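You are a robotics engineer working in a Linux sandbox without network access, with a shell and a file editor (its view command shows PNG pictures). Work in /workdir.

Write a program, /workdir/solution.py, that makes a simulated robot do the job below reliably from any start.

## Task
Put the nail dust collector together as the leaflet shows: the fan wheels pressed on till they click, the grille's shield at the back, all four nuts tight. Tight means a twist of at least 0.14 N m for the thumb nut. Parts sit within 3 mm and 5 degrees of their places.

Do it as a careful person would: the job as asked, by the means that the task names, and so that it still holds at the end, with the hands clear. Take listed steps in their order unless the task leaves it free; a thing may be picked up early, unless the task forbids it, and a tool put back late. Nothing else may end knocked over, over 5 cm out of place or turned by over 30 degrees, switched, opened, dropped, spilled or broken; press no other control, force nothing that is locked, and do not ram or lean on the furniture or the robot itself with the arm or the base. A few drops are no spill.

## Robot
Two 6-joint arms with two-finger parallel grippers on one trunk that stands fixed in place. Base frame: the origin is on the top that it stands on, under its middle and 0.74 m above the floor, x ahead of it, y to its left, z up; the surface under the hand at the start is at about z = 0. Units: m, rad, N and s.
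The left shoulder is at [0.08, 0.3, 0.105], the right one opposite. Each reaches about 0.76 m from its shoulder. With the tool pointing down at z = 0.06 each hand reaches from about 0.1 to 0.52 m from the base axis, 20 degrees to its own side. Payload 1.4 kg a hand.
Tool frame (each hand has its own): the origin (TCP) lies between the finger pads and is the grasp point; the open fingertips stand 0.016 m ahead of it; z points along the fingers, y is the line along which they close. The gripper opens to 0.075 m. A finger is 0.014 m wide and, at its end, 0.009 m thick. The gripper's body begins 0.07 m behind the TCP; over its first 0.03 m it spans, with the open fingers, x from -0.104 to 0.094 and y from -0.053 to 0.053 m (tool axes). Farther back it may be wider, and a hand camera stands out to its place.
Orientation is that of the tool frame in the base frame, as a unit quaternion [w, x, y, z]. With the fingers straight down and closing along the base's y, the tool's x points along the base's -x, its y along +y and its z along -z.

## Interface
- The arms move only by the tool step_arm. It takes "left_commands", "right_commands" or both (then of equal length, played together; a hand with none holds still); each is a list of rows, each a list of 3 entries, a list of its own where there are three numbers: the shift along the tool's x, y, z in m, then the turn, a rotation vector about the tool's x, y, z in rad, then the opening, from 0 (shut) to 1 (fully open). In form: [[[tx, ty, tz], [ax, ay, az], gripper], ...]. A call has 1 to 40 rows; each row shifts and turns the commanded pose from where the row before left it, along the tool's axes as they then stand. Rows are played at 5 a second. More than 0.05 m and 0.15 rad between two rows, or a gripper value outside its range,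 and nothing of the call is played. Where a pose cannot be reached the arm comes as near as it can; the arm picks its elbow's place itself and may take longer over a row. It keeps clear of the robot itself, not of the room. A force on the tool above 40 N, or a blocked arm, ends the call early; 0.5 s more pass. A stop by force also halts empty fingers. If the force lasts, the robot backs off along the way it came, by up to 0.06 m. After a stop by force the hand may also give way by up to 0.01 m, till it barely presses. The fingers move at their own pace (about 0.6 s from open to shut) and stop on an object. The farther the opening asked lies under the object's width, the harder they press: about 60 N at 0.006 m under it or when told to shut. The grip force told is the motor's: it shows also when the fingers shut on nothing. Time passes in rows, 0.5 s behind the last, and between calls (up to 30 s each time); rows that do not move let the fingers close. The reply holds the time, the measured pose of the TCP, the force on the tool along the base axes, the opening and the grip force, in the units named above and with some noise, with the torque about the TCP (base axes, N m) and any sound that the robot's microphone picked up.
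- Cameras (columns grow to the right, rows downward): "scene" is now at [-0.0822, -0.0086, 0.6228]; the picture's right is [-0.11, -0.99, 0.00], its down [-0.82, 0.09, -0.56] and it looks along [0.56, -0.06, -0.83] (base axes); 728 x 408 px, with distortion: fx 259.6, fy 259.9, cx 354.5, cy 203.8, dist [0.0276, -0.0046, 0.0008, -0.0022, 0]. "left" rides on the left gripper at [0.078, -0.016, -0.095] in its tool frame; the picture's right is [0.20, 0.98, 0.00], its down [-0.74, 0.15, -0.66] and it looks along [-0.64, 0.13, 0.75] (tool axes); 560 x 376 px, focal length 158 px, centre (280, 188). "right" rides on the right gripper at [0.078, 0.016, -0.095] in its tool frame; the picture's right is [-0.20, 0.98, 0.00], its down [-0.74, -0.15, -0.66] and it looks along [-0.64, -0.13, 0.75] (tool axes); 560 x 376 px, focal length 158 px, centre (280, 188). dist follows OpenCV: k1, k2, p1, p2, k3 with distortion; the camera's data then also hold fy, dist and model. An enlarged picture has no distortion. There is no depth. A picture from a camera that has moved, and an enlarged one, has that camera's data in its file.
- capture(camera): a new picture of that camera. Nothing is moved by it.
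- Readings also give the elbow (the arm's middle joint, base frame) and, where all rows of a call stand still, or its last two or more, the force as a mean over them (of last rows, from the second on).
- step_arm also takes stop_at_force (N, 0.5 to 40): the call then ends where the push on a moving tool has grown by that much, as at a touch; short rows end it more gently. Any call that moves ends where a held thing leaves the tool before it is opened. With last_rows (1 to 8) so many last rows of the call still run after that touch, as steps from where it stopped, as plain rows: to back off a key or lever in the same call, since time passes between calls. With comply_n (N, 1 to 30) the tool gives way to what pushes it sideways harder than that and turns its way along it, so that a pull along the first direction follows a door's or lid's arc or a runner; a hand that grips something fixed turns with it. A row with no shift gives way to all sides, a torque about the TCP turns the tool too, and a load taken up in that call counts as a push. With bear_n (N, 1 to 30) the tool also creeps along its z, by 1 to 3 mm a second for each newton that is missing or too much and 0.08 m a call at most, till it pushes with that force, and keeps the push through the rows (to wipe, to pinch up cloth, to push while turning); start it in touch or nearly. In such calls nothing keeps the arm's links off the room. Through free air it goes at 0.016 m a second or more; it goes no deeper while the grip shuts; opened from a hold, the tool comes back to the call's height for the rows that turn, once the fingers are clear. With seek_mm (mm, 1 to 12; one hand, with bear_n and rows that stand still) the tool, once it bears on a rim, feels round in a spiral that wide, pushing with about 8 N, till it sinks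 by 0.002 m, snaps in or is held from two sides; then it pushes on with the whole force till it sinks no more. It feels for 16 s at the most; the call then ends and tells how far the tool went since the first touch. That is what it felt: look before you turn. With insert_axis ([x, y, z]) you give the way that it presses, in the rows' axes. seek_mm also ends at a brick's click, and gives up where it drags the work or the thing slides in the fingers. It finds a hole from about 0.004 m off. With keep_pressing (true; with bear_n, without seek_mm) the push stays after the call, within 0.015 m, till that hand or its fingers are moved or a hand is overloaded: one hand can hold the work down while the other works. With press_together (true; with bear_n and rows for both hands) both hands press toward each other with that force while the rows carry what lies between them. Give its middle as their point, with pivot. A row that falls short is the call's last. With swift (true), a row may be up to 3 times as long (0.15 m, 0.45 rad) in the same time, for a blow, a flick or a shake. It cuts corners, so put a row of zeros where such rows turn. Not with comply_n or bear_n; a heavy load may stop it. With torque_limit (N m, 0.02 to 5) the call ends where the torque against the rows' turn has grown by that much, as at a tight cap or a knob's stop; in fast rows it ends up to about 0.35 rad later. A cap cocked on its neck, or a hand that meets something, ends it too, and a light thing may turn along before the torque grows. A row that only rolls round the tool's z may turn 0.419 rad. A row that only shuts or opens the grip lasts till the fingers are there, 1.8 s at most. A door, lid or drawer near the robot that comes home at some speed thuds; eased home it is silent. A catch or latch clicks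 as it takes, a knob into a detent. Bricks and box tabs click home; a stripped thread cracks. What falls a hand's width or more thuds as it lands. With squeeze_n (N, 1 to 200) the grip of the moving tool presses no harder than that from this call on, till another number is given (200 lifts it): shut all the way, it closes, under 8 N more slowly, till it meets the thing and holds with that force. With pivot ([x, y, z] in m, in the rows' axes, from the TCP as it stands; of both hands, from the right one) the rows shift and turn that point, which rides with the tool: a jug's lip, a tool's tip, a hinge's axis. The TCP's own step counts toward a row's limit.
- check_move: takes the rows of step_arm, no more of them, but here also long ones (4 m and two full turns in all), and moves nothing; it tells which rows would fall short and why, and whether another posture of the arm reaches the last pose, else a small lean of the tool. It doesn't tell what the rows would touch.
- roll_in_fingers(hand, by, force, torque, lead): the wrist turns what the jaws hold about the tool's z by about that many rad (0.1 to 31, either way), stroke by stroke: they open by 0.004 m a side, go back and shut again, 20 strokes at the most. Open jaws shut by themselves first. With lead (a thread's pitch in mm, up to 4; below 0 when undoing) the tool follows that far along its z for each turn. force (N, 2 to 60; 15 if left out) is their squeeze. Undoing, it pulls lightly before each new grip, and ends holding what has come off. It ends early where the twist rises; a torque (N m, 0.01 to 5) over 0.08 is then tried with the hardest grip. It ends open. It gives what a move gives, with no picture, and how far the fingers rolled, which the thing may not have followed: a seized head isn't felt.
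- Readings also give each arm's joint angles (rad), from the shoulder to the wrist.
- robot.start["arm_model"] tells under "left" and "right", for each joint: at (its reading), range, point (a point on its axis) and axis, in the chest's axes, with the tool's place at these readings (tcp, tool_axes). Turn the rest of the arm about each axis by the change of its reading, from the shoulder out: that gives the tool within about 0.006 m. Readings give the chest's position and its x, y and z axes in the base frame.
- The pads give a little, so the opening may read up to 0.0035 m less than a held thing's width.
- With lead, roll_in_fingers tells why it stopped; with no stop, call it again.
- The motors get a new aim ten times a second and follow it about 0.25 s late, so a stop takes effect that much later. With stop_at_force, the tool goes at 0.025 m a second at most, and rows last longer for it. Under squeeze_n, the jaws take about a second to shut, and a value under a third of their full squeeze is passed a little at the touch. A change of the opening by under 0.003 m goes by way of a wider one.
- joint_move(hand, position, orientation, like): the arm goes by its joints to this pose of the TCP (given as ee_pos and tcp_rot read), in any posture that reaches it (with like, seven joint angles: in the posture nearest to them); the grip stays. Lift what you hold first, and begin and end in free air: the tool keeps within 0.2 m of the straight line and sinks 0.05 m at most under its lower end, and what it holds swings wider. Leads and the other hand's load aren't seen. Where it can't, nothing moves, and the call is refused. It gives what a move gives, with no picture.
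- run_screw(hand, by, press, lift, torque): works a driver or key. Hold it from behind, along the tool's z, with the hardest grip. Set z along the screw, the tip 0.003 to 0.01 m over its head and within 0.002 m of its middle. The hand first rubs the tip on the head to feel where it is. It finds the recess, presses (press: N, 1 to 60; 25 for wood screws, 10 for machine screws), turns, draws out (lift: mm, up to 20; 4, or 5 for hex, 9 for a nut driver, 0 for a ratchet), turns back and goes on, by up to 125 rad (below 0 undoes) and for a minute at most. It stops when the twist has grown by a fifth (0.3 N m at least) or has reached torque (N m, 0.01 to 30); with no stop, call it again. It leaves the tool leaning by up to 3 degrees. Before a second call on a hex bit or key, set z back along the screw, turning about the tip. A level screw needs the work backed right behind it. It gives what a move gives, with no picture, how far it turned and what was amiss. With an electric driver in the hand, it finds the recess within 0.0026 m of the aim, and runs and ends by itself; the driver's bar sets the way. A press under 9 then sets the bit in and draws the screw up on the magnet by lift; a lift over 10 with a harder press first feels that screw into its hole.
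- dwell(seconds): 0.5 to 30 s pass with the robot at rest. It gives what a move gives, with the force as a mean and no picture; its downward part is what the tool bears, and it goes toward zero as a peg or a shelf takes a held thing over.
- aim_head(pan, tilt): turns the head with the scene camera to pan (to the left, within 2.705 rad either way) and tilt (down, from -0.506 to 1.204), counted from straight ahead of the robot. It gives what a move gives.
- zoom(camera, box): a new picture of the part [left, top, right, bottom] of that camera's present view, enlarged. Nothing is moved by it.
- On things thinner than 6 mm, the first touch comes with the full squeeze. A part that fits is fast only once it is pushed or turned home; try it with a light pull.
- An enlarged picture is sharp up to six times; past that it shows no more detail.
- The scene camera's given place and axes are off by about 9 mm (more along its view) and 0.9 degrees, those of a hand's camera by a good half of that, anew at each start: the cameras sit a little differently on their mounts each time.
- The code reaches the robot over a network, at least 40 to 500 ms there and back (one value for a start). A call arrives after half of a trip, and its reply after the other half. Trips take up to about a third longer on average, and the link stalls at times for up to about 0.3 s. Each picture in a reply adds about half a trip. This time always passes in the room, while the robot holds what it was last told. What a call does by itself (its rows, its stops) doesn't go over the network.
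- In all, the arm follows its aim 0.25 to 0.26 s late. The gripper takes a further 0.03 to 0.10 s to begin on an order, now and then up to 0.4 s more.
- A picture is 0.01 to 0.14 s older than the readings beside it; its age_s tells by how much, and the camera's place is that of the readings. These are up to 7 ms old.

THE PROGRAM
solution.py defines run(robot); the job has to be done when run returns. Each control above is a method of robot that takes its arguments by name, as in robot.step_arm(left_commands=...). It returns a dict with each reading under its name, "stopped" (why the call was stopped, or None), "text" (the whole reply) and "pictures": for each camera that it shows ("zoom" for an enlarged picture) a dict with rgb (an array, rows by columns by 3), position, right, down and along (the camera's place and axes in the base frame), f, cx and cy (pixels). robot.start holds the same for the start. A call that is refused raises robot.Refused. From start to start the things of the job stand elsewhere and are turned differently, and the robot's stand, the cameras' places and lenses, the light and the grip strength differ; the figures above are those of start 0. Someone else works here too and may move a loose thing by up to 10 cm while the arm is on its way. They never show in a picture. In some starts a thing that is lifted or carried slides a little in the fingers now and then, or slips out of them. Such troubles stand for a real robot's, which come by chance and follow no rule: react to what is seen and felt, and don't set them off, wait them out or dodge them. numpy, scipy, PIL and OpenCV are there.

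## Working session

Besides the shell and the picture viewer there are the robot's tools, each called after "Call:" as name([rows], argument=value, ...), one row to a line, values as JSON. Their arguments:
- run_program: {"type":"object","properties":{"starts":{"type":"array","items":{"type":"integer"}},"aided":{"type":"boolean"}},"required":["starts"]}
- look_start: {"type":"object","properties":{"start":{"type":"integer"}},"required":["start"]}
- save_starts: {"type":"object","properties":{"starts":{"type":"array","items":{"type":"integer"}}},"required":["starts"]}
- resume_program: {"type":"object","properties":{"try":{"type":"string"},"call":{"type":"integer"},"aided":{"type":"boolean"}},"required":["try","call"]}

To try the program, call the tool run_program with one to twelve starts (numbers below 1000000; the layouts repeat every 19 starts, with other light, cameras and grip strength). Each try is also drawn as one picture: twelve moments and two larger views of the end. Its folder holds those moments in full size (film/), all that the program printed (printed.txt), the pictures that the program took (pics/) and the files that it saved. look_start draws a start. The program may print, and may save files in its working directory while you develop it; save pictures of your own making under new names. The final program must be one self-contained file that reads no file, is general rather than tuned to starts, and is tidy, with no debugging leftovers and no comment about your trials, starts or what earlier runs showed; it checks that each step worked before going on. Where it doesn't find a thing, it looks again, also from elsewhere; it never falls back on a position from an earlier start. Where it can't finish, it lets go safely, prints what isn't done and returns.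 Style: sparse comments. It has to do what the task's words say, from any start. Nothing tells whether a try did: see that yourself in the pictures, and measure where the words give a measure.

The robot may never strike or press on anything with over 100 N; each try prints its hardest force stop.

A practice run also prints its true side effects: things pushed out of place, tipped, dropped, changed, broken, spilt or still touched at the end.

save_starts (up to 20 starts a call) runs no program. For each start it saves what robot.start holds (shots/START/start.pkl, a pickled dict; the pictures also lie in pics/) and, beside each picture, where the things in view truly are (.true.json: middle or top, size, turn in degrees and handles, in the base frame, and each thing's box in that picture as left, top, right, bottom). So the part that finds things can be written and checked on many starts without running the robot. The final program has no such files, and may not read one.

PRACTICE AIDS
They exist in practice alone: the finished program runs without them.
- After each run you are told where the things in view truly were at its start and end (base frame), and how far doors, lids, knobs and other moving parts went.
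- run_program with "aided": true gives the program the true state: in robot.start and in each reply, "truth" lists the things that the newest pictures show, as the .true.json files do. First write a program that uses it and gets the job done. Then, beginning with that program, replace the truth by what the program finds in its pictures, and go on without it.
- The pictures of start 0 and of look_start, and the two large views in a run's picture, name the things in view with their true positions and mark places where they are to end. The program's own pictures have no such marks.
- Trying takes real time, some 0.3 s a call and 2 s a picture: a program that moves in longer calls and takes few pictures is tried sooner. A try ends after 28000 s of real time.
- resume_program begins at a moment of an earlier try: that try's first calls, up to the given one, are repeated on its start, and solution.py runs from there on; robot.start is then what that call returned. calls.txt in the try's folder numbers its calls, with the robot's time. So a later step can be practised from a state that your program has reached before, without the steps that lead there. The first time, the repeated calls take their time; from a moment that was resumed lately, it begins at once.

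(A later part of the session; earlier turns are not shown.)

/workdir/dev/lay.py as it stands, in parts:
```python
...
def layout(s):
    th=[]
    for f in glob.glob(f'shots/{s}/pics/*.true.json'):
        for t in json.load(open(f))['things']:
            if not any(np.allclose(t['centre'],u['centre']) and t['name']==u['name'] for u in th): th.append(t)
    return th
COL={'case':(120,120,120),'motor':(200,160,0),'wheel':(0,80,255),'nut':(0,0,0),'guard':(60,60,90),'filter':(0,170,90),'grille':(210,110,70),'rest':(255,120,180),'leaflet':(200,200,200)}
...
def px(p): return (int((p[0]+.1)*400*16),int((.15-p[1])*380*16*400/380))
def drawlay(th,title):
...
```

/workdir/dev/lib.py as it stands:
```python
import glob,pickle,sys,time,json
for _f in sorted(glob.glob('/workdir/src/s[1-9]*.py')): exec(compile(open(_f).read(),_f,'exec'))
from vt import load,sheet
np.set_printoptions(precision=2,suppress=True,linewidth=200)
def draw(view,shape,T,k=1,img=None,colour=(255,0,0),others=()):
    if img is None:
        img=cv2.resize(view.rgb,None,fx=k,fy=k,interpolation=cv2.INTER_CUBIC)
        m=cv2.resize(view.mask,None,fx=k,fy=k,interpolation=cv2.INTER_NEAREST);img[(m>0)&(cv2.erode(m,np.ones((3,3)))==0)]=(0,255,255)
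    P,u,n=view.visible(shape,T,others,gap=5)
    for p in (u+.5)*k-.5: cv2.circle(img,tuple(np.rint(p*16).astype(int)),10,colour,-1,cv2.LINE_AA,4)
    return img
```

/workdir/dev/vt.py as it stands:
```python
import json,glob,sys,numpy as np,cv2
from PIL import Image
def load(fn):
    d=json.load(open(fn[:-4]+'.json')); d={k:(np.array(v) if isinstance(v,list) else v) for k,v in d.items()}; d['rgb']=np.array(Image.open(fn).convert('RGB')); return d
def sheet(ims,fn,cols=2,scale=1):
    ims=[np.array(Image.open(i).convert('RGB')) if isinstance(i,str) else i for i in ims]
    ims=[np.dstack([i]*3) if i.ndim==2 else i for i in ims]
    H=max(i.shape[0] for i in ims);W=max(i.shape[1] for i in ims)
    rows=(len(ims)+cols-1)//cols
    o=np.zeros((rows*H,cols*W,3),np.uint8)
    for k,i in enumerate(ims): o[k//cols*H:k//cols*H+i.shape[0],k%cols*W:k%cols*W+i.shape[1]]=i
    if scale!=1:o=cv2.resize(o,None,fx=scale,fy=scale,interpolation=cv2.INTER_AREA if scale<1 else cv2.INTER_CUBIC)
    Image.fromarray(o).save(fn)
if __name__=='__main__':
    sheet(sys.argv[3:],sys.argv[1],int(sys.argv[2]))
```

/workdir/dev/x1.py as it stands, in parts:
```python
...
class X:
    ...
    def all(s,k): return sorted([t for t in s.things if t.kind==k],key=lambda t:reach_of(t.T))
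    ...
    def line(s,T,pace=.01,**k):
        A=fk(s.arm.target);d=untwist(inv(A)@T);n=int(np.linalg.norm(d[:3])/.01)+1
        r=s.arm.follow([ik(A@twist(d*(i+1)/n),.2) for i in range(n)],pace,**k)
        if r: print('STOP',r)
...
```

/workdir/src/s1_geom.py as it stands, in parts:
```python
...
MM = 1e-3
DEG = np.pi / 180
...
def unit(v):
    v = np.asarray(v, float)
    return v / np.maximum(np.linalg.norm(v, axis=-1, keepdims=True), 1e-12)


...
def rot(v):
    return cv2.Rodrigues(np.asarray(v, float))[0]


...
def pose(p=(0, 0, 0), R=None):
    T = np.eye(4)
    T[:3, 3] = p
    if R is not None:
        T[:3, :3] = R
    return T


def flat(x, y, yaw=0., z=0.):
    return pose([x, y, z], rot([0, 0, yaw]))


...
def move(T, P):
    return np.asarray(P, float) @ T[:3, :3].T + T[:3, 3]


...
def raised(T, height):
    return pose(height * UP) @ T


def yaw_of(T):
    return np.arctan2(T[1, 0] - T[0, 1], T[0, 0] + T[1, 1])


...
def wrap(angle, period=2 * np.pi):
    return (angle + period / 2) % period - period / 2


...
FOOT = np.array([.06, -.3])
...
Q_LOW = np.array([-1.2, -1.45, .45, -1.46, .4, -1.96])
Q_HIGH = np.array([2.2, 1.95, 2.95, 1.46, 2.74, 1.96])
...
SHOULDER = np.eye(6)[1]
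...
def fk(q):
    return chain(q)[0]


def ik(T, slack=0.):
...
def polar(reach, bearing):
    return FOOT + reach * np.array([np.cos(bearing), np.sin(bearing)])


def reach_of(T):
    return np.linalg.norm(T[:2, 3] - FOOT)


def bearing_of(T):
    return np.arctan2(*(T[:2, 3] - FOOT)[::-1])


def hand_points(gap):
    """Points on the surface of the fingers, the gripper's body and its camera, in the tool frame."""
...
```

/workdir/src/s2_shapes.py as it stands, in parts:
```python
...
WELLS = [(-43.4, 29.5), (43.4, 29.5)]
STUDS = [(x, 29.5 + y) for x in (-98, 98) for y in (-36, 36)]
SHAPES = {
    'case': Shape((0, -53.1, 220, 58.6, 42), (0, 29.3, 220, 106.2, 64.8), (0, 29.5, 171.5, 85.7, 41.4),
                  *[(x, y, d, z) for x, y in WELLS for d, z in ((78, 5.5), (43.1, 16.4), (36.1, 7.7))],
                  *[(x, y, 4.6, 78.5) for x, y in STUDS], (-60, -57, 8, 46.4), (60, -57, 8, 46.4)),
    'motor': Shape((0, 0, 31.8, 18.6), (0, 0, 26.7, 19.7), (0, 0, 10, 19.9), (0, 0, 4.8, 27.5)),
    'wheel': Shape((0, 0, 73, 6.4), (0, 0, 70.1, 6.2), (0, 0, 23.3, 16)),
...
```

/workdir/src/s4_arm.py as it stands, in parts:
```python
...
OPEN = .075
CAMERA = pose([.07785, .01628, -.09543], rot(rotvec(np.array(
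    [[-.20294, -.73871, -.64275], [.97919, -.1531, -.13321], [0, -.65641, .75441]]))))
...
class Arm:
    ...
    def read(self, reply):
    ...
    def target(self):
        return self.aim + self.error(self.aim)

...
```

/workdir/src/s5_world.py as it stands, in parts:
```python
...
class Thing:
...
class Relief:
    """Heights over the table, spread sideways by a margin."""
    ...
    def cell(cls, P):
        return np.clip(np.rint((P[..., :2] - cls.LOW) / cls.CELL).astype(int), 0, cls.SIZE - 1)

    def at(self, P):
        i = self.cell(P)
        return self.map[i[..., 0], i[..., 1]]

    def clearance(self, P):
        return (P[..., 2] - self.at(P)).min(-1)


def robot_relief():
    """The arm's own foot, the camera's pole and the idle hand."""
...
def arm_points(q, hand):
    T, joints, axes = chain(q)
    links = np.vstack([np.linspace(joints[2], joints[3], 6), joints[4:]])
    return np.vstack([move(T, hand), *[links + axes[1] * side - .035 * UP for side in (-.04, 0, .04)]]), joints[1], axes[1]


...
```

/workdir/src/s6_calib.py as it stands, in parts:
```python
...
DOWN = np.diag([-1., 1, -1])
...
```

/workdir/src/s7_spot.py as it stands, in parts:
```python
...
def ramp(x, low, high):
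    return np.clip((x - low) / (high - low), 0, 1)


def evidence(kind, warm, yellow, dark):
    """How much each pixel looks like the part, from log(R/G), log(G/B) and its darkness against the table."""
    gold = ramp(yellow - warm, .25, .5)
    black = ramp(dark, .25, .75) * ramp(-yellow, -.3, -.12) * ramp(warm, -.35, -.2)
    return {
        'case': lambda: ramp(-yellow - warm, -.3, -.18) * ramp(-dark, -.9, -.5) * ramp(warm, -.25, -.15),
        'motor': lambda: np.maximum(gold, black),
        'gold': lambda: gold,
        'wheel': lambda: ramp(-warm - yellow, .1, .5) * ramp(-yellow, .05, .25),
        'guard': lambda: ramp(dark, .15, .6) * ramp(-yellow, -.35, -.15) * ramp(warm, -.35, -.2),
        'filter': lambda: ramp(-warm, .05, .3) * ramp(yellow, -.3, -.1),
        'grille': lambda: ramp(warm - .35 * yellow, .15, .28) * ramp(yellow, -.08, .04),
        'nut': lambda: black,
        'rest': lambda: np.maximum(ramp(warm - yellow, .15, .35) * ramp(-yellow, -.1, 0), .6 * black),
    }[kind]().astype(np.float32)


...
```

View /workdir/view/a.png

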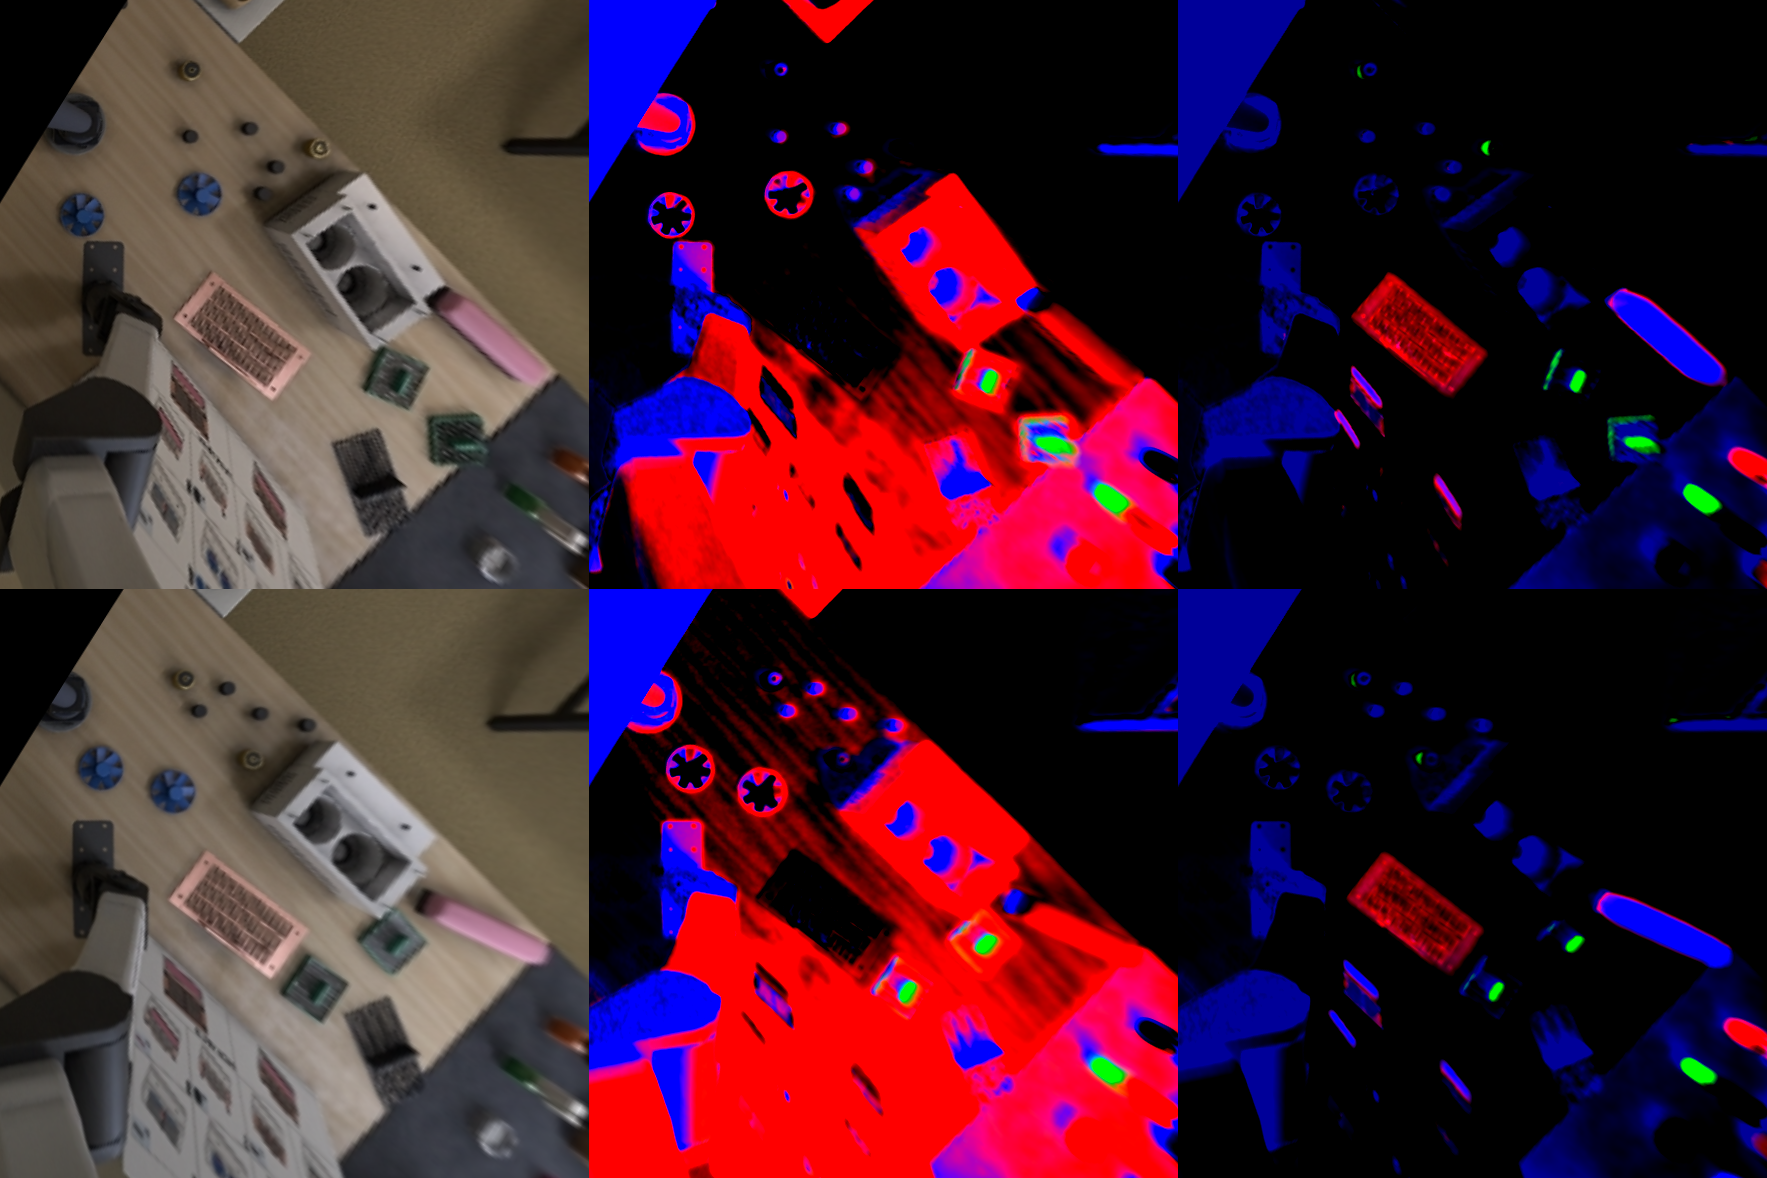

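```bash
cd /workdir; python3 - <<'EOF'
p='/workdir/src/s7_spot.py';s=open(p).read()
s=s.replace("gold = ramp(yellow - warm, .25, .5)","gold = ramp(yellow - warm, .22, .45) * ramp(warm, 0, .1)")
open(p,'w').write(s)
EOF
cat > src/s8_plan.py <<'EOF'


# ---------------------------------------------------------------- grasps and places

TIP = .016
# Width between the pads, the point that they take (y, z), and the ways they may close.
HOLDS = {
    'case': (10.4, (-18.6, 52), (0, 180)),
    'motor': (32, (0, 15.5), range(0, 360, 15)),
    'wheel': (23.3, (0, 13), range(0, 360, 15)),
    'guard': (5.2, (0, 12), (90, 270)),
    'filter': (6.2, (0, 15.5), (90, 270)),
    'grille': (3.2, (51.4, 12), (0, 180)),
    'nut': (21.5, (0, 9), range(0, 360, 15)),
    'rest': (44, (0, 20), (0, 180)),
}
# Places in the case, and how far above its place a part first meets the case.
SEATS = {
    'motor': ([(x, y, 7.7) for x, y in WELLS], 8.7),
    'wheel': ([(x, y, 28) for x, y in WELLS], 7.7),
    'guard': ([(0, 29.5, 41.4)], 23.4),
    'filter': ([(-44, 29.5, 44.2), (44, 29.5, 44.2)], 20.6),
    'grille': ([(0, 29.5, 64.8)], 16.2),
    'nut': ([(x, y, 67.8) for x, y in STUDS], 13.2),
    'rest': ([(0, -57, 42)], 5),
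}


def width_of(kind):
    return HOLDS[kind][0] * MM


def turns_of(kind):
    """The turns about its upright axis that leave a part looking the same."""
    if SHAPES[kind].round:
        return [flat(0, 0, a * DEG) for a in range(0, 360, 15)]
    return [np.eye(4)] if kind in ('case', 'grille') else [np.eye(4), flat(0, 0, np.pi)]


def hold(kind, yaw, tilt):
    """The tool's pose in the part's frame."""
    y, z = np.array(HOLDS[kind][1]) * MM
    return flat(0, y, yaw, z) @ pose(R=DOWN @ rot([0, tilt, 0])) @ pose([0, 0, .005 - TIP])


def strain(q):
    """Grows as the joints near their limits."""
    room = np.minimum(q - Q_LOW, Q_HIGH - q) / [.3, .3, .5, .15, .3, .3]
    return (np.maximum(1 - room, 0) ** 2).sum() * 2 + .15 * abs(q[5])


class Room:
    """Judges tool poses against the things that stand around."""

    def __init__(self, things, fixed, gap, margin=.004):
        self.tight, self.wide = Relief(things, fixed, margin), Relief(things, fixed, margin + .008)
        self.hand = hand_points(gap)
        self.sightline = np.linspace([0, 0, TIP], CAMERA[:3, 3], 12)

    def cost(self, T, lift=.025):
        q, above = ik(T), ik(raised(T, lift), .05)
        if q is None or above is None:
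            return np.inf
        P = arm_points(q, self.hand)[0]
        if self.tight.clearance(P) < 0 or P[len(hand_points(0)) - 50:, 2].min() < .012:
            return np.inf
        return (strain(q) + (self.wide.clearance(P) < 0) + (self.tight.clearance(move(T, self.sightline)) < 0))


def ranked_holds(thing, room, tilts):
    """Feasible holds as (cost, tool pose in the part's frame), the cheapest first."""
    options = [(room.cost(thing.T @ G) + abs(tilt) / 8, G) for tilt in tilts for yaw in HOLDS[thing.kind][2]
               for G in [hold(thing.kind, yaw * DEG, tilt * DEG)]]
    return sorted([o for o in options if o[0] < np.inf], key=lambda o: o[0])


def best_turn(kind, place, G, room, lift=.025):
    """The cost and pose of the easiest way to set a part, held by G, at a place."""
    return min([(room.cost(place @ turn @ G, lift), place @ turn) for turn in turns_of(kind)], key=lambda o: o[0])


def footprint(shape, T, margin=0.):
    if shape.round:
        a = np.linspace(0, 2 * np.pi, 12, endpoint=False)
        ring = np.c_[np.cos(a), np.sin(a)] * (shape.half + margin)
    else:
        ring = np.array([[1, 1], [1, -1], [-1, -1], [-1, 1]]) * (shape.half + margin)
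    return move(T, np.c_[ring, np.zeros(len(ring))])[:, :2].astype(np.float32)


def overlap(a, b):
    return cv2.intersectConvexConvex(a / MM, b / MM)[0]


def inside(hull, points):
    return all(cv2.pointPolygonTest(hull, (float(x), float(y)), False) >= 0 for x, y in points)


def case_places(case, others, fixed, table):
    """Places for the case with every stud in easy reach, and the parts in the way of each; the best first."""
    options = []
    prints = [footprint(t.shape, t.T) for t in others]
    blocked = Relief([], fixed, .03)
    for reach in (.27, .29, .31, .33, .35):
        for bearing in np.arange(0, 56, 5) * DEG:
            for flip in (0, np.pi):
                for skewed in (0, -12, 12, -24, 24):
                    T = flat(*polar(reach, bearing), bearing + np.pi / 2 + flip + skewed * DEG)
                    far = max(reach_of(T @ pose([x * MM, y * MM, 0])) for x, y in STUDS)
                    if far > .37 or not inside(table, footprint(case.shape, T)) or blocked.at(move(T, case.shape.sole)).any():
                        continue
                    area = footprint(case.shape, T, .022)
                    clash = [t for t, p in zip(others, prints) if overlap(area, p) > 0]
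                    cost = (sum(1 if t.shape.round else 4 for t in clash) + abs(skewed) / 30 + abs(reach - .33) * 15
                            + abs(wrap(yaw_of(T) - yaw_of(case.T))) + (flip > 0))
                    options.append((cost, T, clash))
    return sorted(options, key=lambda o: o[0])


def free_places(thing, others, fixed, table, keep_off=()):
    """Clear places on the table for a part as (cost, pose), the best first."""
    taken = (Relief(others, fixed).map > 0).astype(np.uint8)
    outside = np.ones_like(taken)
    cv2.fillConvexPoly(outside, Relief.cell(table)[:, ::-1].astype(np.int32), 0)
    for area in keep_off:
        cv2.fillConvexPoly(taken, Relief.cell(area)[:, ::-1].astype(np.int32), 1)
    space = cv2.distanceTransform(1 - taken, cv2.DIST_L2, 3) * Relief.CELL
    space = np.minimum(space, cv2.distanceTransform(1 - outside, cv2.DIST_L2, 3) * Relief.CELL + .01) * (1 - outside)
    options = []
    for yaw in [0] if thing.shape.round else np.arange(0, 360, 20) * DEG:
        sole = thing.shape.sole[:, :2] @ rot([0, 0, yaw])[:2, :2].T
        for reach in np.arange(.19, .45, .02):
            for bearing in np.arange(-25, 100, 1.1 / reach) * DEG:
                xy = polar(reach, bearing)
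                room = space[tuple(Relief.cell(sole + xy).T)].min()
                if room > .012:
                    options.append((.05 / min(room, .04) + 4 * np.linalg.norm(xy - thing.T[:2, 3])
                                    + 25 * max(abs(reach - .32) - .06, 0), xy, yaw))
    return [(cost, flat(*xy, yaw)) for cost, xy, yaw in sorted(options, key=lambda o: o[0])[:400]]
EOF
cat > dev/t.py <<'EOF'
from lib import *
from lay import *
def world(s):
    th=layout(s);things=[Thing(t['name'].split()[-1],flat(*t['centre'][:2],t['yaw']*DEG)) for t in th if t['name'].split()[-1] in SHAPES]
    fixed=robot_relief()
    for t in th:
        if t['name'].endswith('leaflet'):
            T=flat(*t['centre'][:2],t['yaw']*DEG);w,d=np.array(t['size'][:2])/2
            for y in np.linspace(-d,d,30):
                P=Relief.cell(move(T,[(-w,y,0),(w,y,0),(w,d,0),(-w,d,0)]))[:,::-1].astype(np.int32);m=np.zeros_like(fixed);cv2.fillConvexPoly(m,P,float(min(.27,.02+(y+d)*1.7)));fixed=np.maximum(fixed,m)
    table=cv2.convexHull(np.vstack([footprint(t.shape,t.T,.005) for t in things]+[np.float32([[-.03,.03],[-.03,-.3]])]))[:,0]
    return th,things,fixed,table
if __name__=='__main__':
  ims=[]
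  for s in range(19):
    th,things,fixed,table=world(s);t0=time.time()
    case=[t for t in things if t.kind=='case'][0];others=[t for t in things if t is not case]
    room=Room(others,fixed,.03);H=ranked_holds(case,room,range(-40,41,8));ok=None
    for cost,T,clash in case_places(case,others,fixed,table):
        r2=Room([t for t in others if t not in clash],fixed,.03)
        if any(r2.cost(T@G,.04)<np.inf for c,G in H): ok=1;break
    out=[s,ok,len(H),round(cost,1),round(reach_of(T),2),round(bearing_of(T)/DEG),[t.kind for t in clash]]
    im=drawlay(th,str(s));cv2.polylines(im,[np.array([px(p) for p in footprint(case.shape,T)])],True,(255,0,0),1,cv2.LINE_AA,4)
    for t in clash:
        o=[u for u in things if u is not t];H=ranked_holds(t,Room(o,fixed,width_of(t.kind)+.02),range(-32,33,8));P=free_places(t,o,fixed,table,[footprint(case.shape,T,.03)])
        if not H or not P: out.append(f'NO {t.kind} {len(H)} {len(P)}');continue
        cv2.line(im,px(t.T[:2,3]),px(P[0][1][:2,3]),(255,0,255),1,cv2.LINE_AA,4);t.T=P[0][1]
    case.T=T
    for t in list(others):
        if t.kind in('motor','wheel'):
            o=[u for u in things if u is not t];H=ranked_holds(t,Room(o,fixed,width_of(t.kind)+.02),range(-32,33,8));things.remove(t)
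            if not H or H[0][0]>2.5:out.append((t.kind,H and round(float(H[0][0]),1)))
    for k in('guard','filter','rest'):
      for t in sorted([t for t in things if t.kind==k],key=lambda t:reach_of(t.T)):
        o=[u for u in things if u is not t];H=ranked_holds(t,Room(o,fixed,width_of(t.kind)+.02),range(-40,41,8));P=free_places(t,o,fixed,table)
        out.append(f'{k}:{H[0][0] if H else -1:.1f}/{len(P)}');things.remove(t)
        if k=='rest':continue
        if P:cv2.polylines(im,[np.array([px(p) for p in footprint(t.shape,P[0][1])])],True,COL[k],1,cv2.LINE_AA,4)
    print(*out,round(time.time()-t0,1));ims.append(im)
  sheet(ims,'view/a.png',5)
EOF
python3 dev/t.py
```

```text
0 1 13 4.3 0.31 35 ['wheel', 'nut', 'nut', 'nut'] guard:-1.0/80 filter:-1.0/400 filter:-1.0/400 rest:-1.0/284 7.3
1 1 5 3.4 0.33 40 ['motor', 'nut', 'nut'] guard:3.0/76 filter:2.1/400 filter:-1.0/400 rest:-1.0/156 6.1
2 1 5 2.9 0.35 20 ['motor', 'nut'] guard:1.8/8 filter:2.7/382 filter:-1.0/382 rest:-1.0/76 6.5
3 1 4 3.9 0.27 55 ['motor', 'wheel', 'nut'] guard:-1.0/398 filter:6.1/400 rest:-1.0/400 6.4
4 1 13 3.5 0.33 25 ['wheel', 'nut', 'nut'] guard:0.2/190 filter:2.2/400 filter:-1.0/400 rest:-1.0/342 7.1
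5 1 3 6.1 0.27 35 ['motor', 'wheel', 'wheel', 'nut', 'nut'] guard:-1.0/180 filter:4.0/400 filter:-1.0/400 7.1
6 1 4 6.5 0.29 25 ['motor', 'motor', 'nut', 'nut', 'nut'] guard:-1.0/50 filter:3.0/330 rest:-1.0/66 7.4
7 1 10 2.7 0.31 35 ['motor', 'wheel'] NO wheel 129 0 ('wheel', []) guard:2.6/170 filter:2.0/400 filter:5.4/400 rest:-1.0/334 6.3
8 1 4 3.7 0.29 50 ['wheel', 'nut', 'nut'] guard:-1.0/248 filter:-1.0/400 filter:-1.0/400 rest:-1.0/382 7.4
9 1 11 3.5 0.33 30 ['motor', 'wheel', 'nut'] guard:6.7/136 filter:0.2/400 filter:3.1/400 rest:-1.0/356 7.1
10 1 4 5.2 0.29 25 ['wheel', 'wheel', 'nut', 'nut'] guard:-1.0/42 filter:-1.0/390 filter:-1.0/390 rest:-1.0/94 7.5
11 1 4 7.7 0.27 35 ['motor', 'motor', 'wheel', 'wheel', 'nut'] NO wheel 116 0 guard:5.7/124 filter:-1.0/400 rest:-1.0/188 7.4
12 1 6 6.6 0.33 5 ['grille', 'nut', 'nut'] NO grille 7 0 ('motor', 2.7) guard:-1.0/60 filter:2.1/370 filter:-1.0/370 rest:-1.0/82 6.6
13 1 4 4.2 0.31 25 ['motor', 'nut', 'nut'] guard:-1.0/58 filter:-1.0/400 filter:-1.0/400 rest:-1.0/108 6.4
14 1 10 4.5 0.35 30 ['motor', 'nut', 'nut', 'nut'] guard:5.5/134 filter:-1.0/400 filter:-1.0/400 rest:-1.0/368 7.2
15 1 4 6.8 0.33 15 ['motor', 'wheel', 'nut', 'nut', 'nut', 'nut'] guard:-1.0/18 filter:-1.0/248 filter:-1.0/248 rest:-1.0/74 8.7
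16 1 5 5.0 0.27 20 ['motor', 'nut'] guard:-1.0/36 filter:-1.0/368 filter:-1.0/368 rest:-1.0/86 6.0
17 1 4 3.8 0.29 55 ['nut', 'nut'] guard:-1.0/196 filter:-1.0/400 filter:-1.0/400 rest:-1.0/326 6.1
18 1 6 4.8 0.33 0 ['grille'] NO grille 7 0 guard:-1.0/324 filter:3.4/400 filter:-1.0/400 rest:-1.0/400 6.1
```

View /workdir/view/a.png

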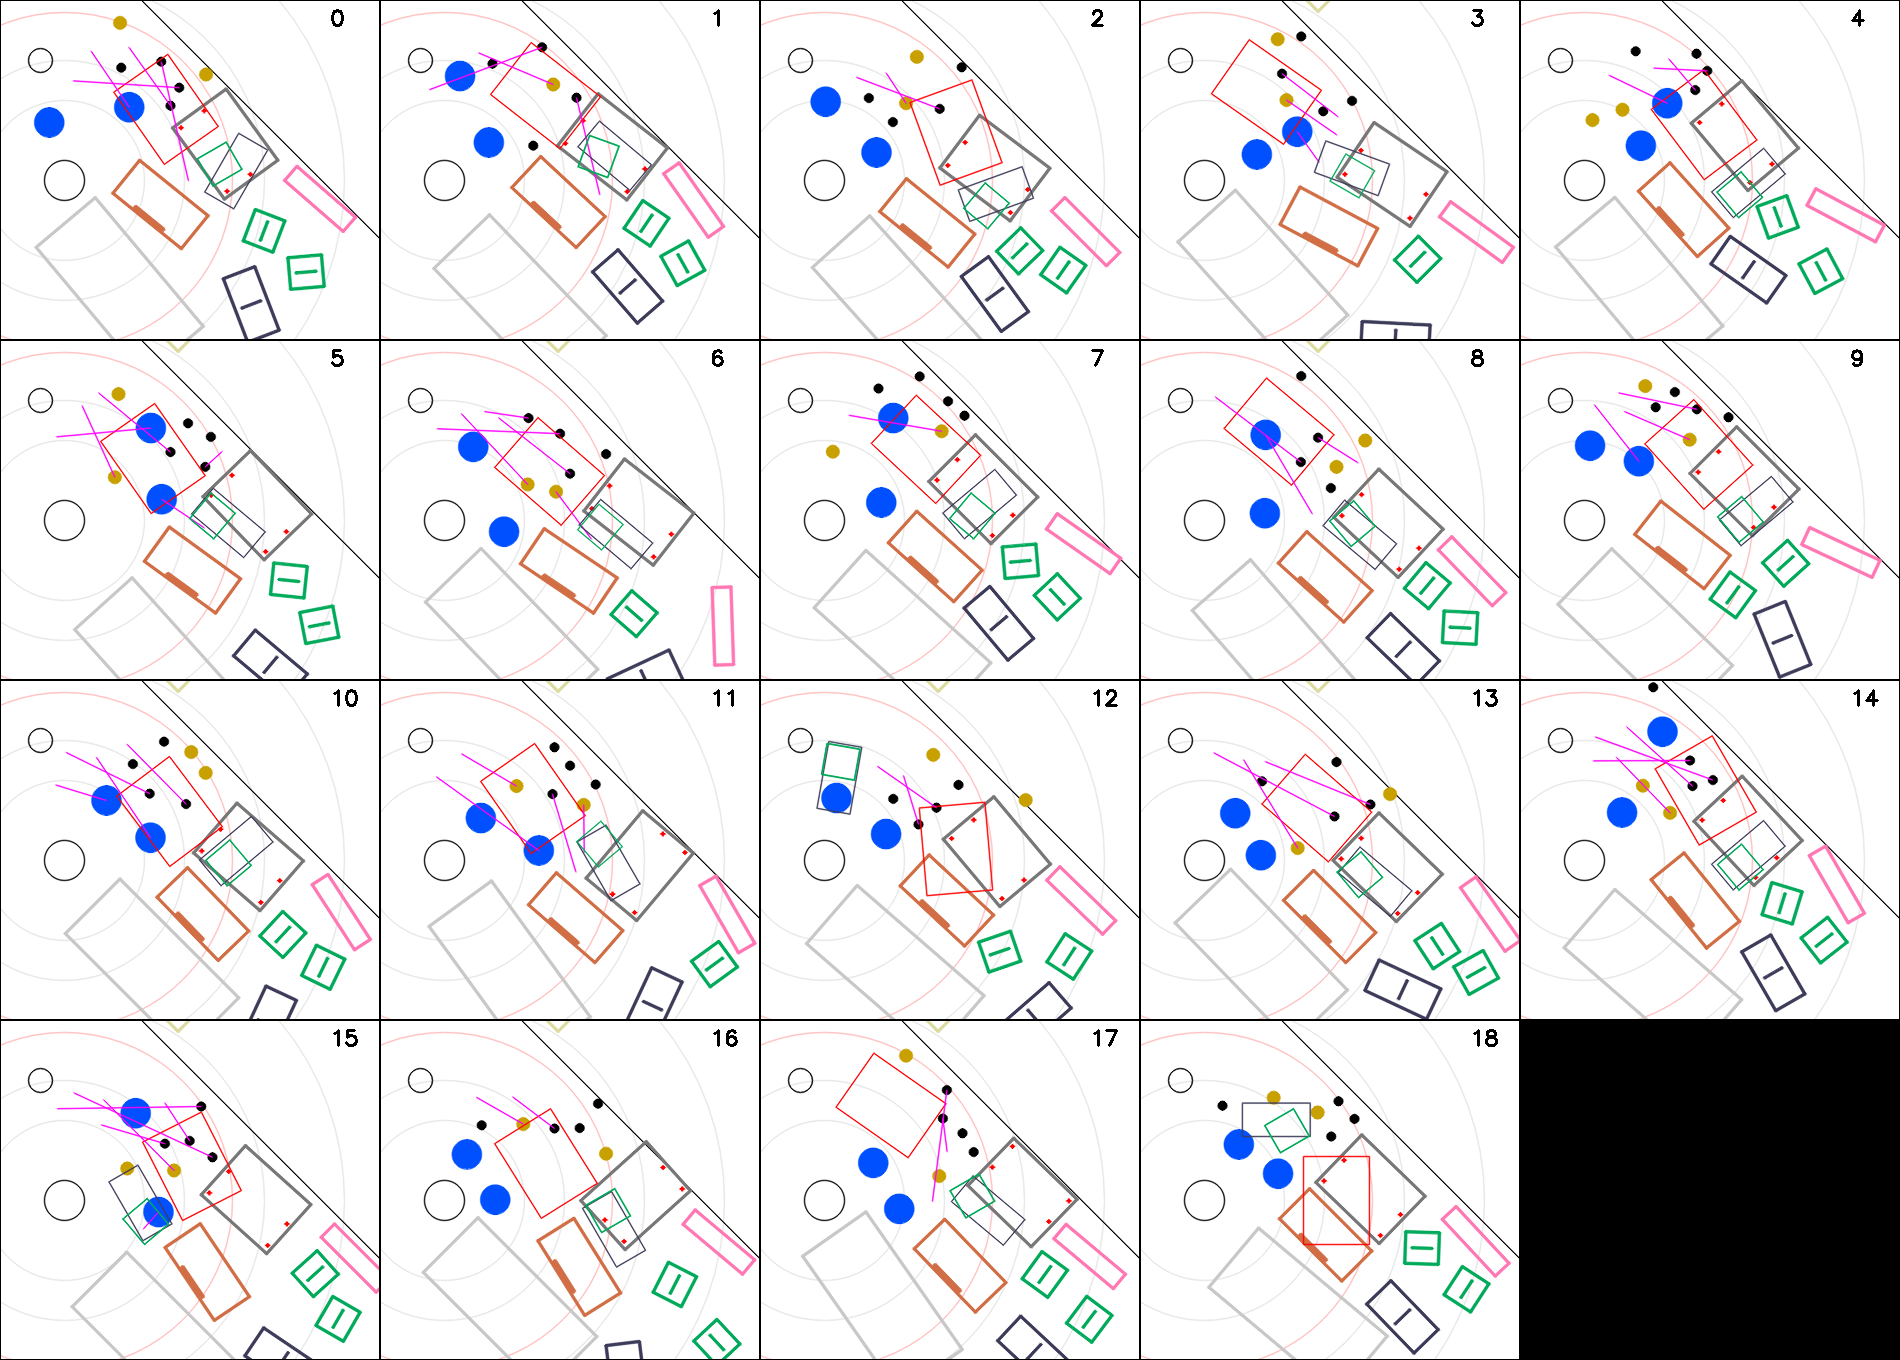

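```bash
cd /workdir; python3 - <<'EOF'
p='/workdir/src/s8_plan.py';s=open(p).read()
a=s.index('class Room:');b=s.index('def footprint')
s=s[:a]+'''class Room:
    """Judges tool poses against the things that stand around."""

    def __init__(self, things, fixed, gap, margin=.004):
        self.tight, self.wide = Relief(things, fixed, margin), Relief(things, fixed, margin + .008)
        self.hand = hand_points(gap)
        self.sightline = np.linspace([0, 0, TIP], CAMERA[:3, 3], 12)

    def cost(self, T):
        q = ik(T)
        if q is None:
            return np.inf
        P = arm_points(q, self.hand)[0]
        P[:, 2] -= .08 * np.maximum(np.linalg.norm(P - T[:3, 3], axis=1) - .04, 0)
        if self.tight.clearance(P) < 0:
            return np.inf
        return strain(q) + (self.wide.clearance(P) < 0) + 2 * (self.tight.clearance(move(T, self.sightline)) < 0)


def ranked_holds(kind, T, room, most=40):
    """Feasible holds as (cost, tool pose in the part's frame), the cheapest first."""
    options = []
    for tilt in sorted(range(-most, most + 1, 8), key=abs):
        if options and min(o[0] for o in options) < abs(tilt) / 8 - 2:
            break
        holds = [hold(kind, yaw * DEG, tilt * DEG) for yaw in HOLDS[kind][2]]
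        options += [(cost + abs(tilt) / 8, G) for G in holds for cost in [room.cost(T @ G)] if cost < np.inf]
    return sorted(options, key=lambda o: o[0])


def best_turn(kind, place, G, room):
    """The cost and pose of the easiest way to set a part, held by G, at a place."""
    return min([(room.cost(place @ turn @ G), place @ turn) for turn in turns_of(kind)], key=lambda o: o[0])


def above(q, height):
    T = fk(q)
    higher = ik(raised(T, height))
    return q - SHOULDER * height / reach_of(T) if higher is None else higher


def lookouts(target, relief, distance, seed=0):
    """Postures from which the hand camera sees a point, as (cost, posture)."""
    random, hand, found = np.random.default_rng(seed), hand_points(OPEN), []
    facing = rot([0, 0, np.arctan2(*(target[:2] - FOOT)[::-1])])
    for side, lean, roll, u, v, far in random.uniform([-.7, -1.35, -1.9, -1, -.8, .85], [.7, .2, 1.9, 1, -.3, 1.25], (2500, 6)):
        R = facing @ rot([side, lean, 0]) @ DOWN @ rot([0, 0, roll])
        ray = CAMERA[:3, :3] @ unit([u, v, 1])
        slant = np.arccos(-R[2] @ ray)
        q = ik(pose(target - R @ (ray * far * distance + CAMERA[:3, 3]), R)) if slant < 1.05 else None
        if q is None or relief.clearance(arm_points(q, hand)[0]) < .035:
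            continue
        hidden = relief.clearance(target - np.outer(np.linspace(.25, 1, 10), R @ ray * distance)) < 0
        found.append((2 * slant ** 2 + u * u + 8 * (v + .5) ** 2 + 3 * hidden + strain(q) / 3, q))
        if len(found) == 70:
            break
    return found


'''+s[b:]
s=s.replace('''                    cost = (sum(1 if t.shape.round else 4 for t in clash)''','''                    cost = (sum({'nut': 1, 'motor': 1, 'wheel': 1.3}.get(t.kind, 20) for t in clash)''')
s=s.replace("np.arange(-25, 100, 1.1 / reach)","np.arange(-25, 112, 1.1 / reach)").replace("np.arange(.19, .45, .02)","np.arange(.19, .47, .02)")
s+='''

def plan_drag(thing, others, fixed, table):
    """The shift that best brings a far part to where it can be gripped."""
    relief = Relief(others, fixed, .008)
    room = Room(others, fixed, width_of(thing.kind) + .025, .008)
    sole = move(thing.T, thing.shape.sole)
    options = []
    for turn in np.arange(-80, 81, 10) * DEG:
        way = -rot([0, 0, bearing_of(thing.T) + turn])[0] * [1, -1, 0]
        bumps = 0
        for length in np.arange(.02, .33, .02):
            T = pose(way * length) @ thing.T
            heights = relief.at(sole + way * length)
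            if heights.max() > .045 or not inside(table, [T[:2, 3]]):
                break
            bumps += np.mean(heights > 0)
            holds = ranked_holds(thing.kind, T, room, 32) if reach_of(T) < .62 else []
            cost = holds[0][0] if holds else 8 + 40 * max(reach_of(T) - .45, 0)
            options.append((cost + 10 * length + 60 * bumps + 3 * (bumps > 0), way * length))
            if cost < 1:
                break
    return min(options, key=lambda o: o[0]) if options else (np.inf, None)
'''
open(p,'w').write(s)
EOF
cat > dev/t3.py <<'EOF'
from lib import *
from lay import *
from t import world
ims=[]
for s in range(19):
    th,things,fixed,table=world(s);t0=time.time()
    table=cv2.convexHull(np.vstack([table,np.float32([[.1,.2],[-.08,.0],[-.08,-.3]])]))[:,0]
    case=[t for t in things if t.kind=='case'][0];others=[t for t in things if t is not case]
    room=Room(others,fixed,.03);H=ranked_holds('case',case.T,room);ok=None
    for cost,T,clash in case_places(case,others,fixed,table):
        r2=Room([t for t in others if t not in clash],fixed,.03)
        if any(r2.cost(T@G)<np.inf for c,G in H): ok=1;break
    out=[s,ok,len(H),round(cost,1),round(reach_of(T),2),round(bearing_of(T)/DEG),len(clash)]
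    im=drawlay(th,str(s));cv2.polylines(im,[np.array([px(p) for p in footprint(case.shape,T)])],True,(255,0,0),1,cv2.LINE_AA,4)
    for t in sorted(clash,key=lambda t:-t.shape.half[0]):
        o=[u for u in things if u is not t];H=ranked_holds(t.kind,t.T,Room(o,fixed,width_of(t.kind)+.02));P=free_places(t,o,fixed,table,[footprint(case.shape,T,.02)])
        if not H or not P: out.append(f'NO {t.kind} {len(H)} {len(P)}');continue
        cv2.line(im,px(t.T[:2,3]),px(P[0][1][:2,3]),(255,0,255),1,cv2.LINE_AA,4);t.T=P[0][1]
    case.T=T
    for t in list(others):
        if t.kind in('motor','wheel'):
            o=[u for u in things if u is not t];H=ranked_holds(t.kind,t.T,Room(o,fixed,width_of(t.kind)+.02));things.remove(t)
            if not H or H[0][0]>2.5:out.append((t.kind,H and round(float(H[0][0]),1)))
    for k in('guard','filter','grille','nut','rest'):
      for t in sorted([t for t in things if t.kind==k],key=lambda t:reach_of(t.T)):
        o=[u for u in things if u is not t];H=ranked_holds(t.kind,t.T,Room(o,fixed,width_of(t.kind)+.02),32)
        if not H:
            c,d=plan_drag(t,o,fixed,table);cv2.line(im,px(t.T[:2,3]),px(t.T[:2,3]+d[:2]),(0,0,0),1,cv2.LINE_AA,4);t.T=pose(d)@t.T
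            cv2.polylines(im,[np.array([px(p) for p in footprint(t.shape,t.T)])],True,COL[k],1,cv2.LINE_AA,4);H=ranked_holds(t.kind,t.T,Room(o,fixed,width_of(t.kind)+.02),32);out.append(f'drag{c:.1f}')
        if k!='nut' or not H or H[0][0]>1.5:out.append(f'{k}:{H[0][0] if H else -1:.1f}')
        things.remove(t)
    print(*out,round(time.time()-t0,1));ims.append(im)
sheet(ims,'view/a.png',5)
EOF
python3 dev/t3.py
```

```text
0 1 8 4.6 0.31 35 4 guard:6.5 drag0.6 filter:0.2 drag2.4 filter:0.4 grille:0.0 drag2.1 rest:0.1 5.4
1 1 4 3.4 0.33 40 3 guard:3.0 filter:2.1 drag2.4 filter:0.4 grille:0.1 nut:2.3 drag1.9 rest:0.1 4.3
2 1 4 2.9 0.35 20 2 guard:1.8 filter:2.7 drag1.9 filter:0.3 grille:0.0 drag2.5 rest:0.3 4.0
3 1 4 4.2 0.27 55 3 drag5.7 guard:4.7 filter:6.0 grille:0.0 drag2.7 rest:0.1 3.7
4 1 7 3.8 0.33 25 3 guard:0.2 filter:2.0 drag2.1 filter:0.1 grille:0.0 drag2.4 rest:0.2 4.0
5 1 3 4.5 0.33 55 4 ('motor', 5.4) drag12.0 guard:2.4 filter:4.0 drag3.4 filter:0.2 grille:0.0 4.0
6 1 3 4.2 0.31 50 3 drag9.2 guard:5.0 filter:3.0 grille:0.0 nut:2.1 drag3.2 rest:0.2 3.5
7 1 4 3.0 0.31 35 2 guard:1.7 filter:2.0 drag2.1 filter:0.3 grille:0.0 drag2.3 rest:0.1 4.4
8 1 4 3.7 0.31 50 3 drag6.2 guard:5.4 drag1.5 filter:0.3 drag3.0 filter:0.2 grille:0.0 drag2.5 rest:0.1 6.1
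9 1 5 3.6 0.35 25 3 drag5.0 guard:4.8 filter:0.2 filter:2.9 grille:0.0 drag2.2 rest:0.0 5.3
10 1 4 4.1 0.33 55 4 drag5.8 guard:5.0 drag1.8 filter:0.4 drag3.4 filter:0.8 grille:0.0 nut:2.2 drag2.7 rest:0.1 5.5
11 1 4 5.8 0.31 55 4 drag4.0 guard:3.0 drag3.4 filter:0.4 grille:0.0 drag2.9 rest:0.1 4.4
12 1 4 1.6 0.35 55 1 ('motor', 2.7) drag5.2 guard:4.6 filter:2.1 drag2.0 filter:0.2 grille:0.0 nut:2.3 drag2.3 rest:0.1 3.8
13 1 3 2.0 0.33 45 2 drag12.5 guard:-1.0 drag2.3 filter:0.5 drag3.4 filter:0.2 grille:0.0 nut:2.1 drag3.0 rest:0.2 4.8
14 1 4 4.5 0.35 30 4 guard:5.5 drag0.6 filter:0.4 drag2.1 filter:0.3 grille:0.0 drag2.1 rest:0.3 5.4
15 1 3 2.7 0.31 55 2 drag14.7 guard:-1.0 drag2.4 filter:0.4 drag3.5 filter:0.7 grille:0.1 drag3.2 rest:0.2 4.7
16 1 3 3.3 0.33 55 2 drag13.5 guard:-1.0 drag1.7 filter:0.3 drag4.4 filter:1.2 grille:1.1 nut:3.3 drag2.7 rest:0.1 5.0
17 1 3 3.8 0.29 55 2 drag13.5 guard:-1.0 drag1.9 filter:0.5 drag3.2 filter:0.2 grille:0.0 drag2.5 rest:0.1 5.3
18 1 3 4.1 0.33 50 4 drag3.8 guard:2.0 filter:3.4 drag2.5 filter:0.5 grille:0.0 nut:2.1 drag2.7 rest:0.3 5.0
```

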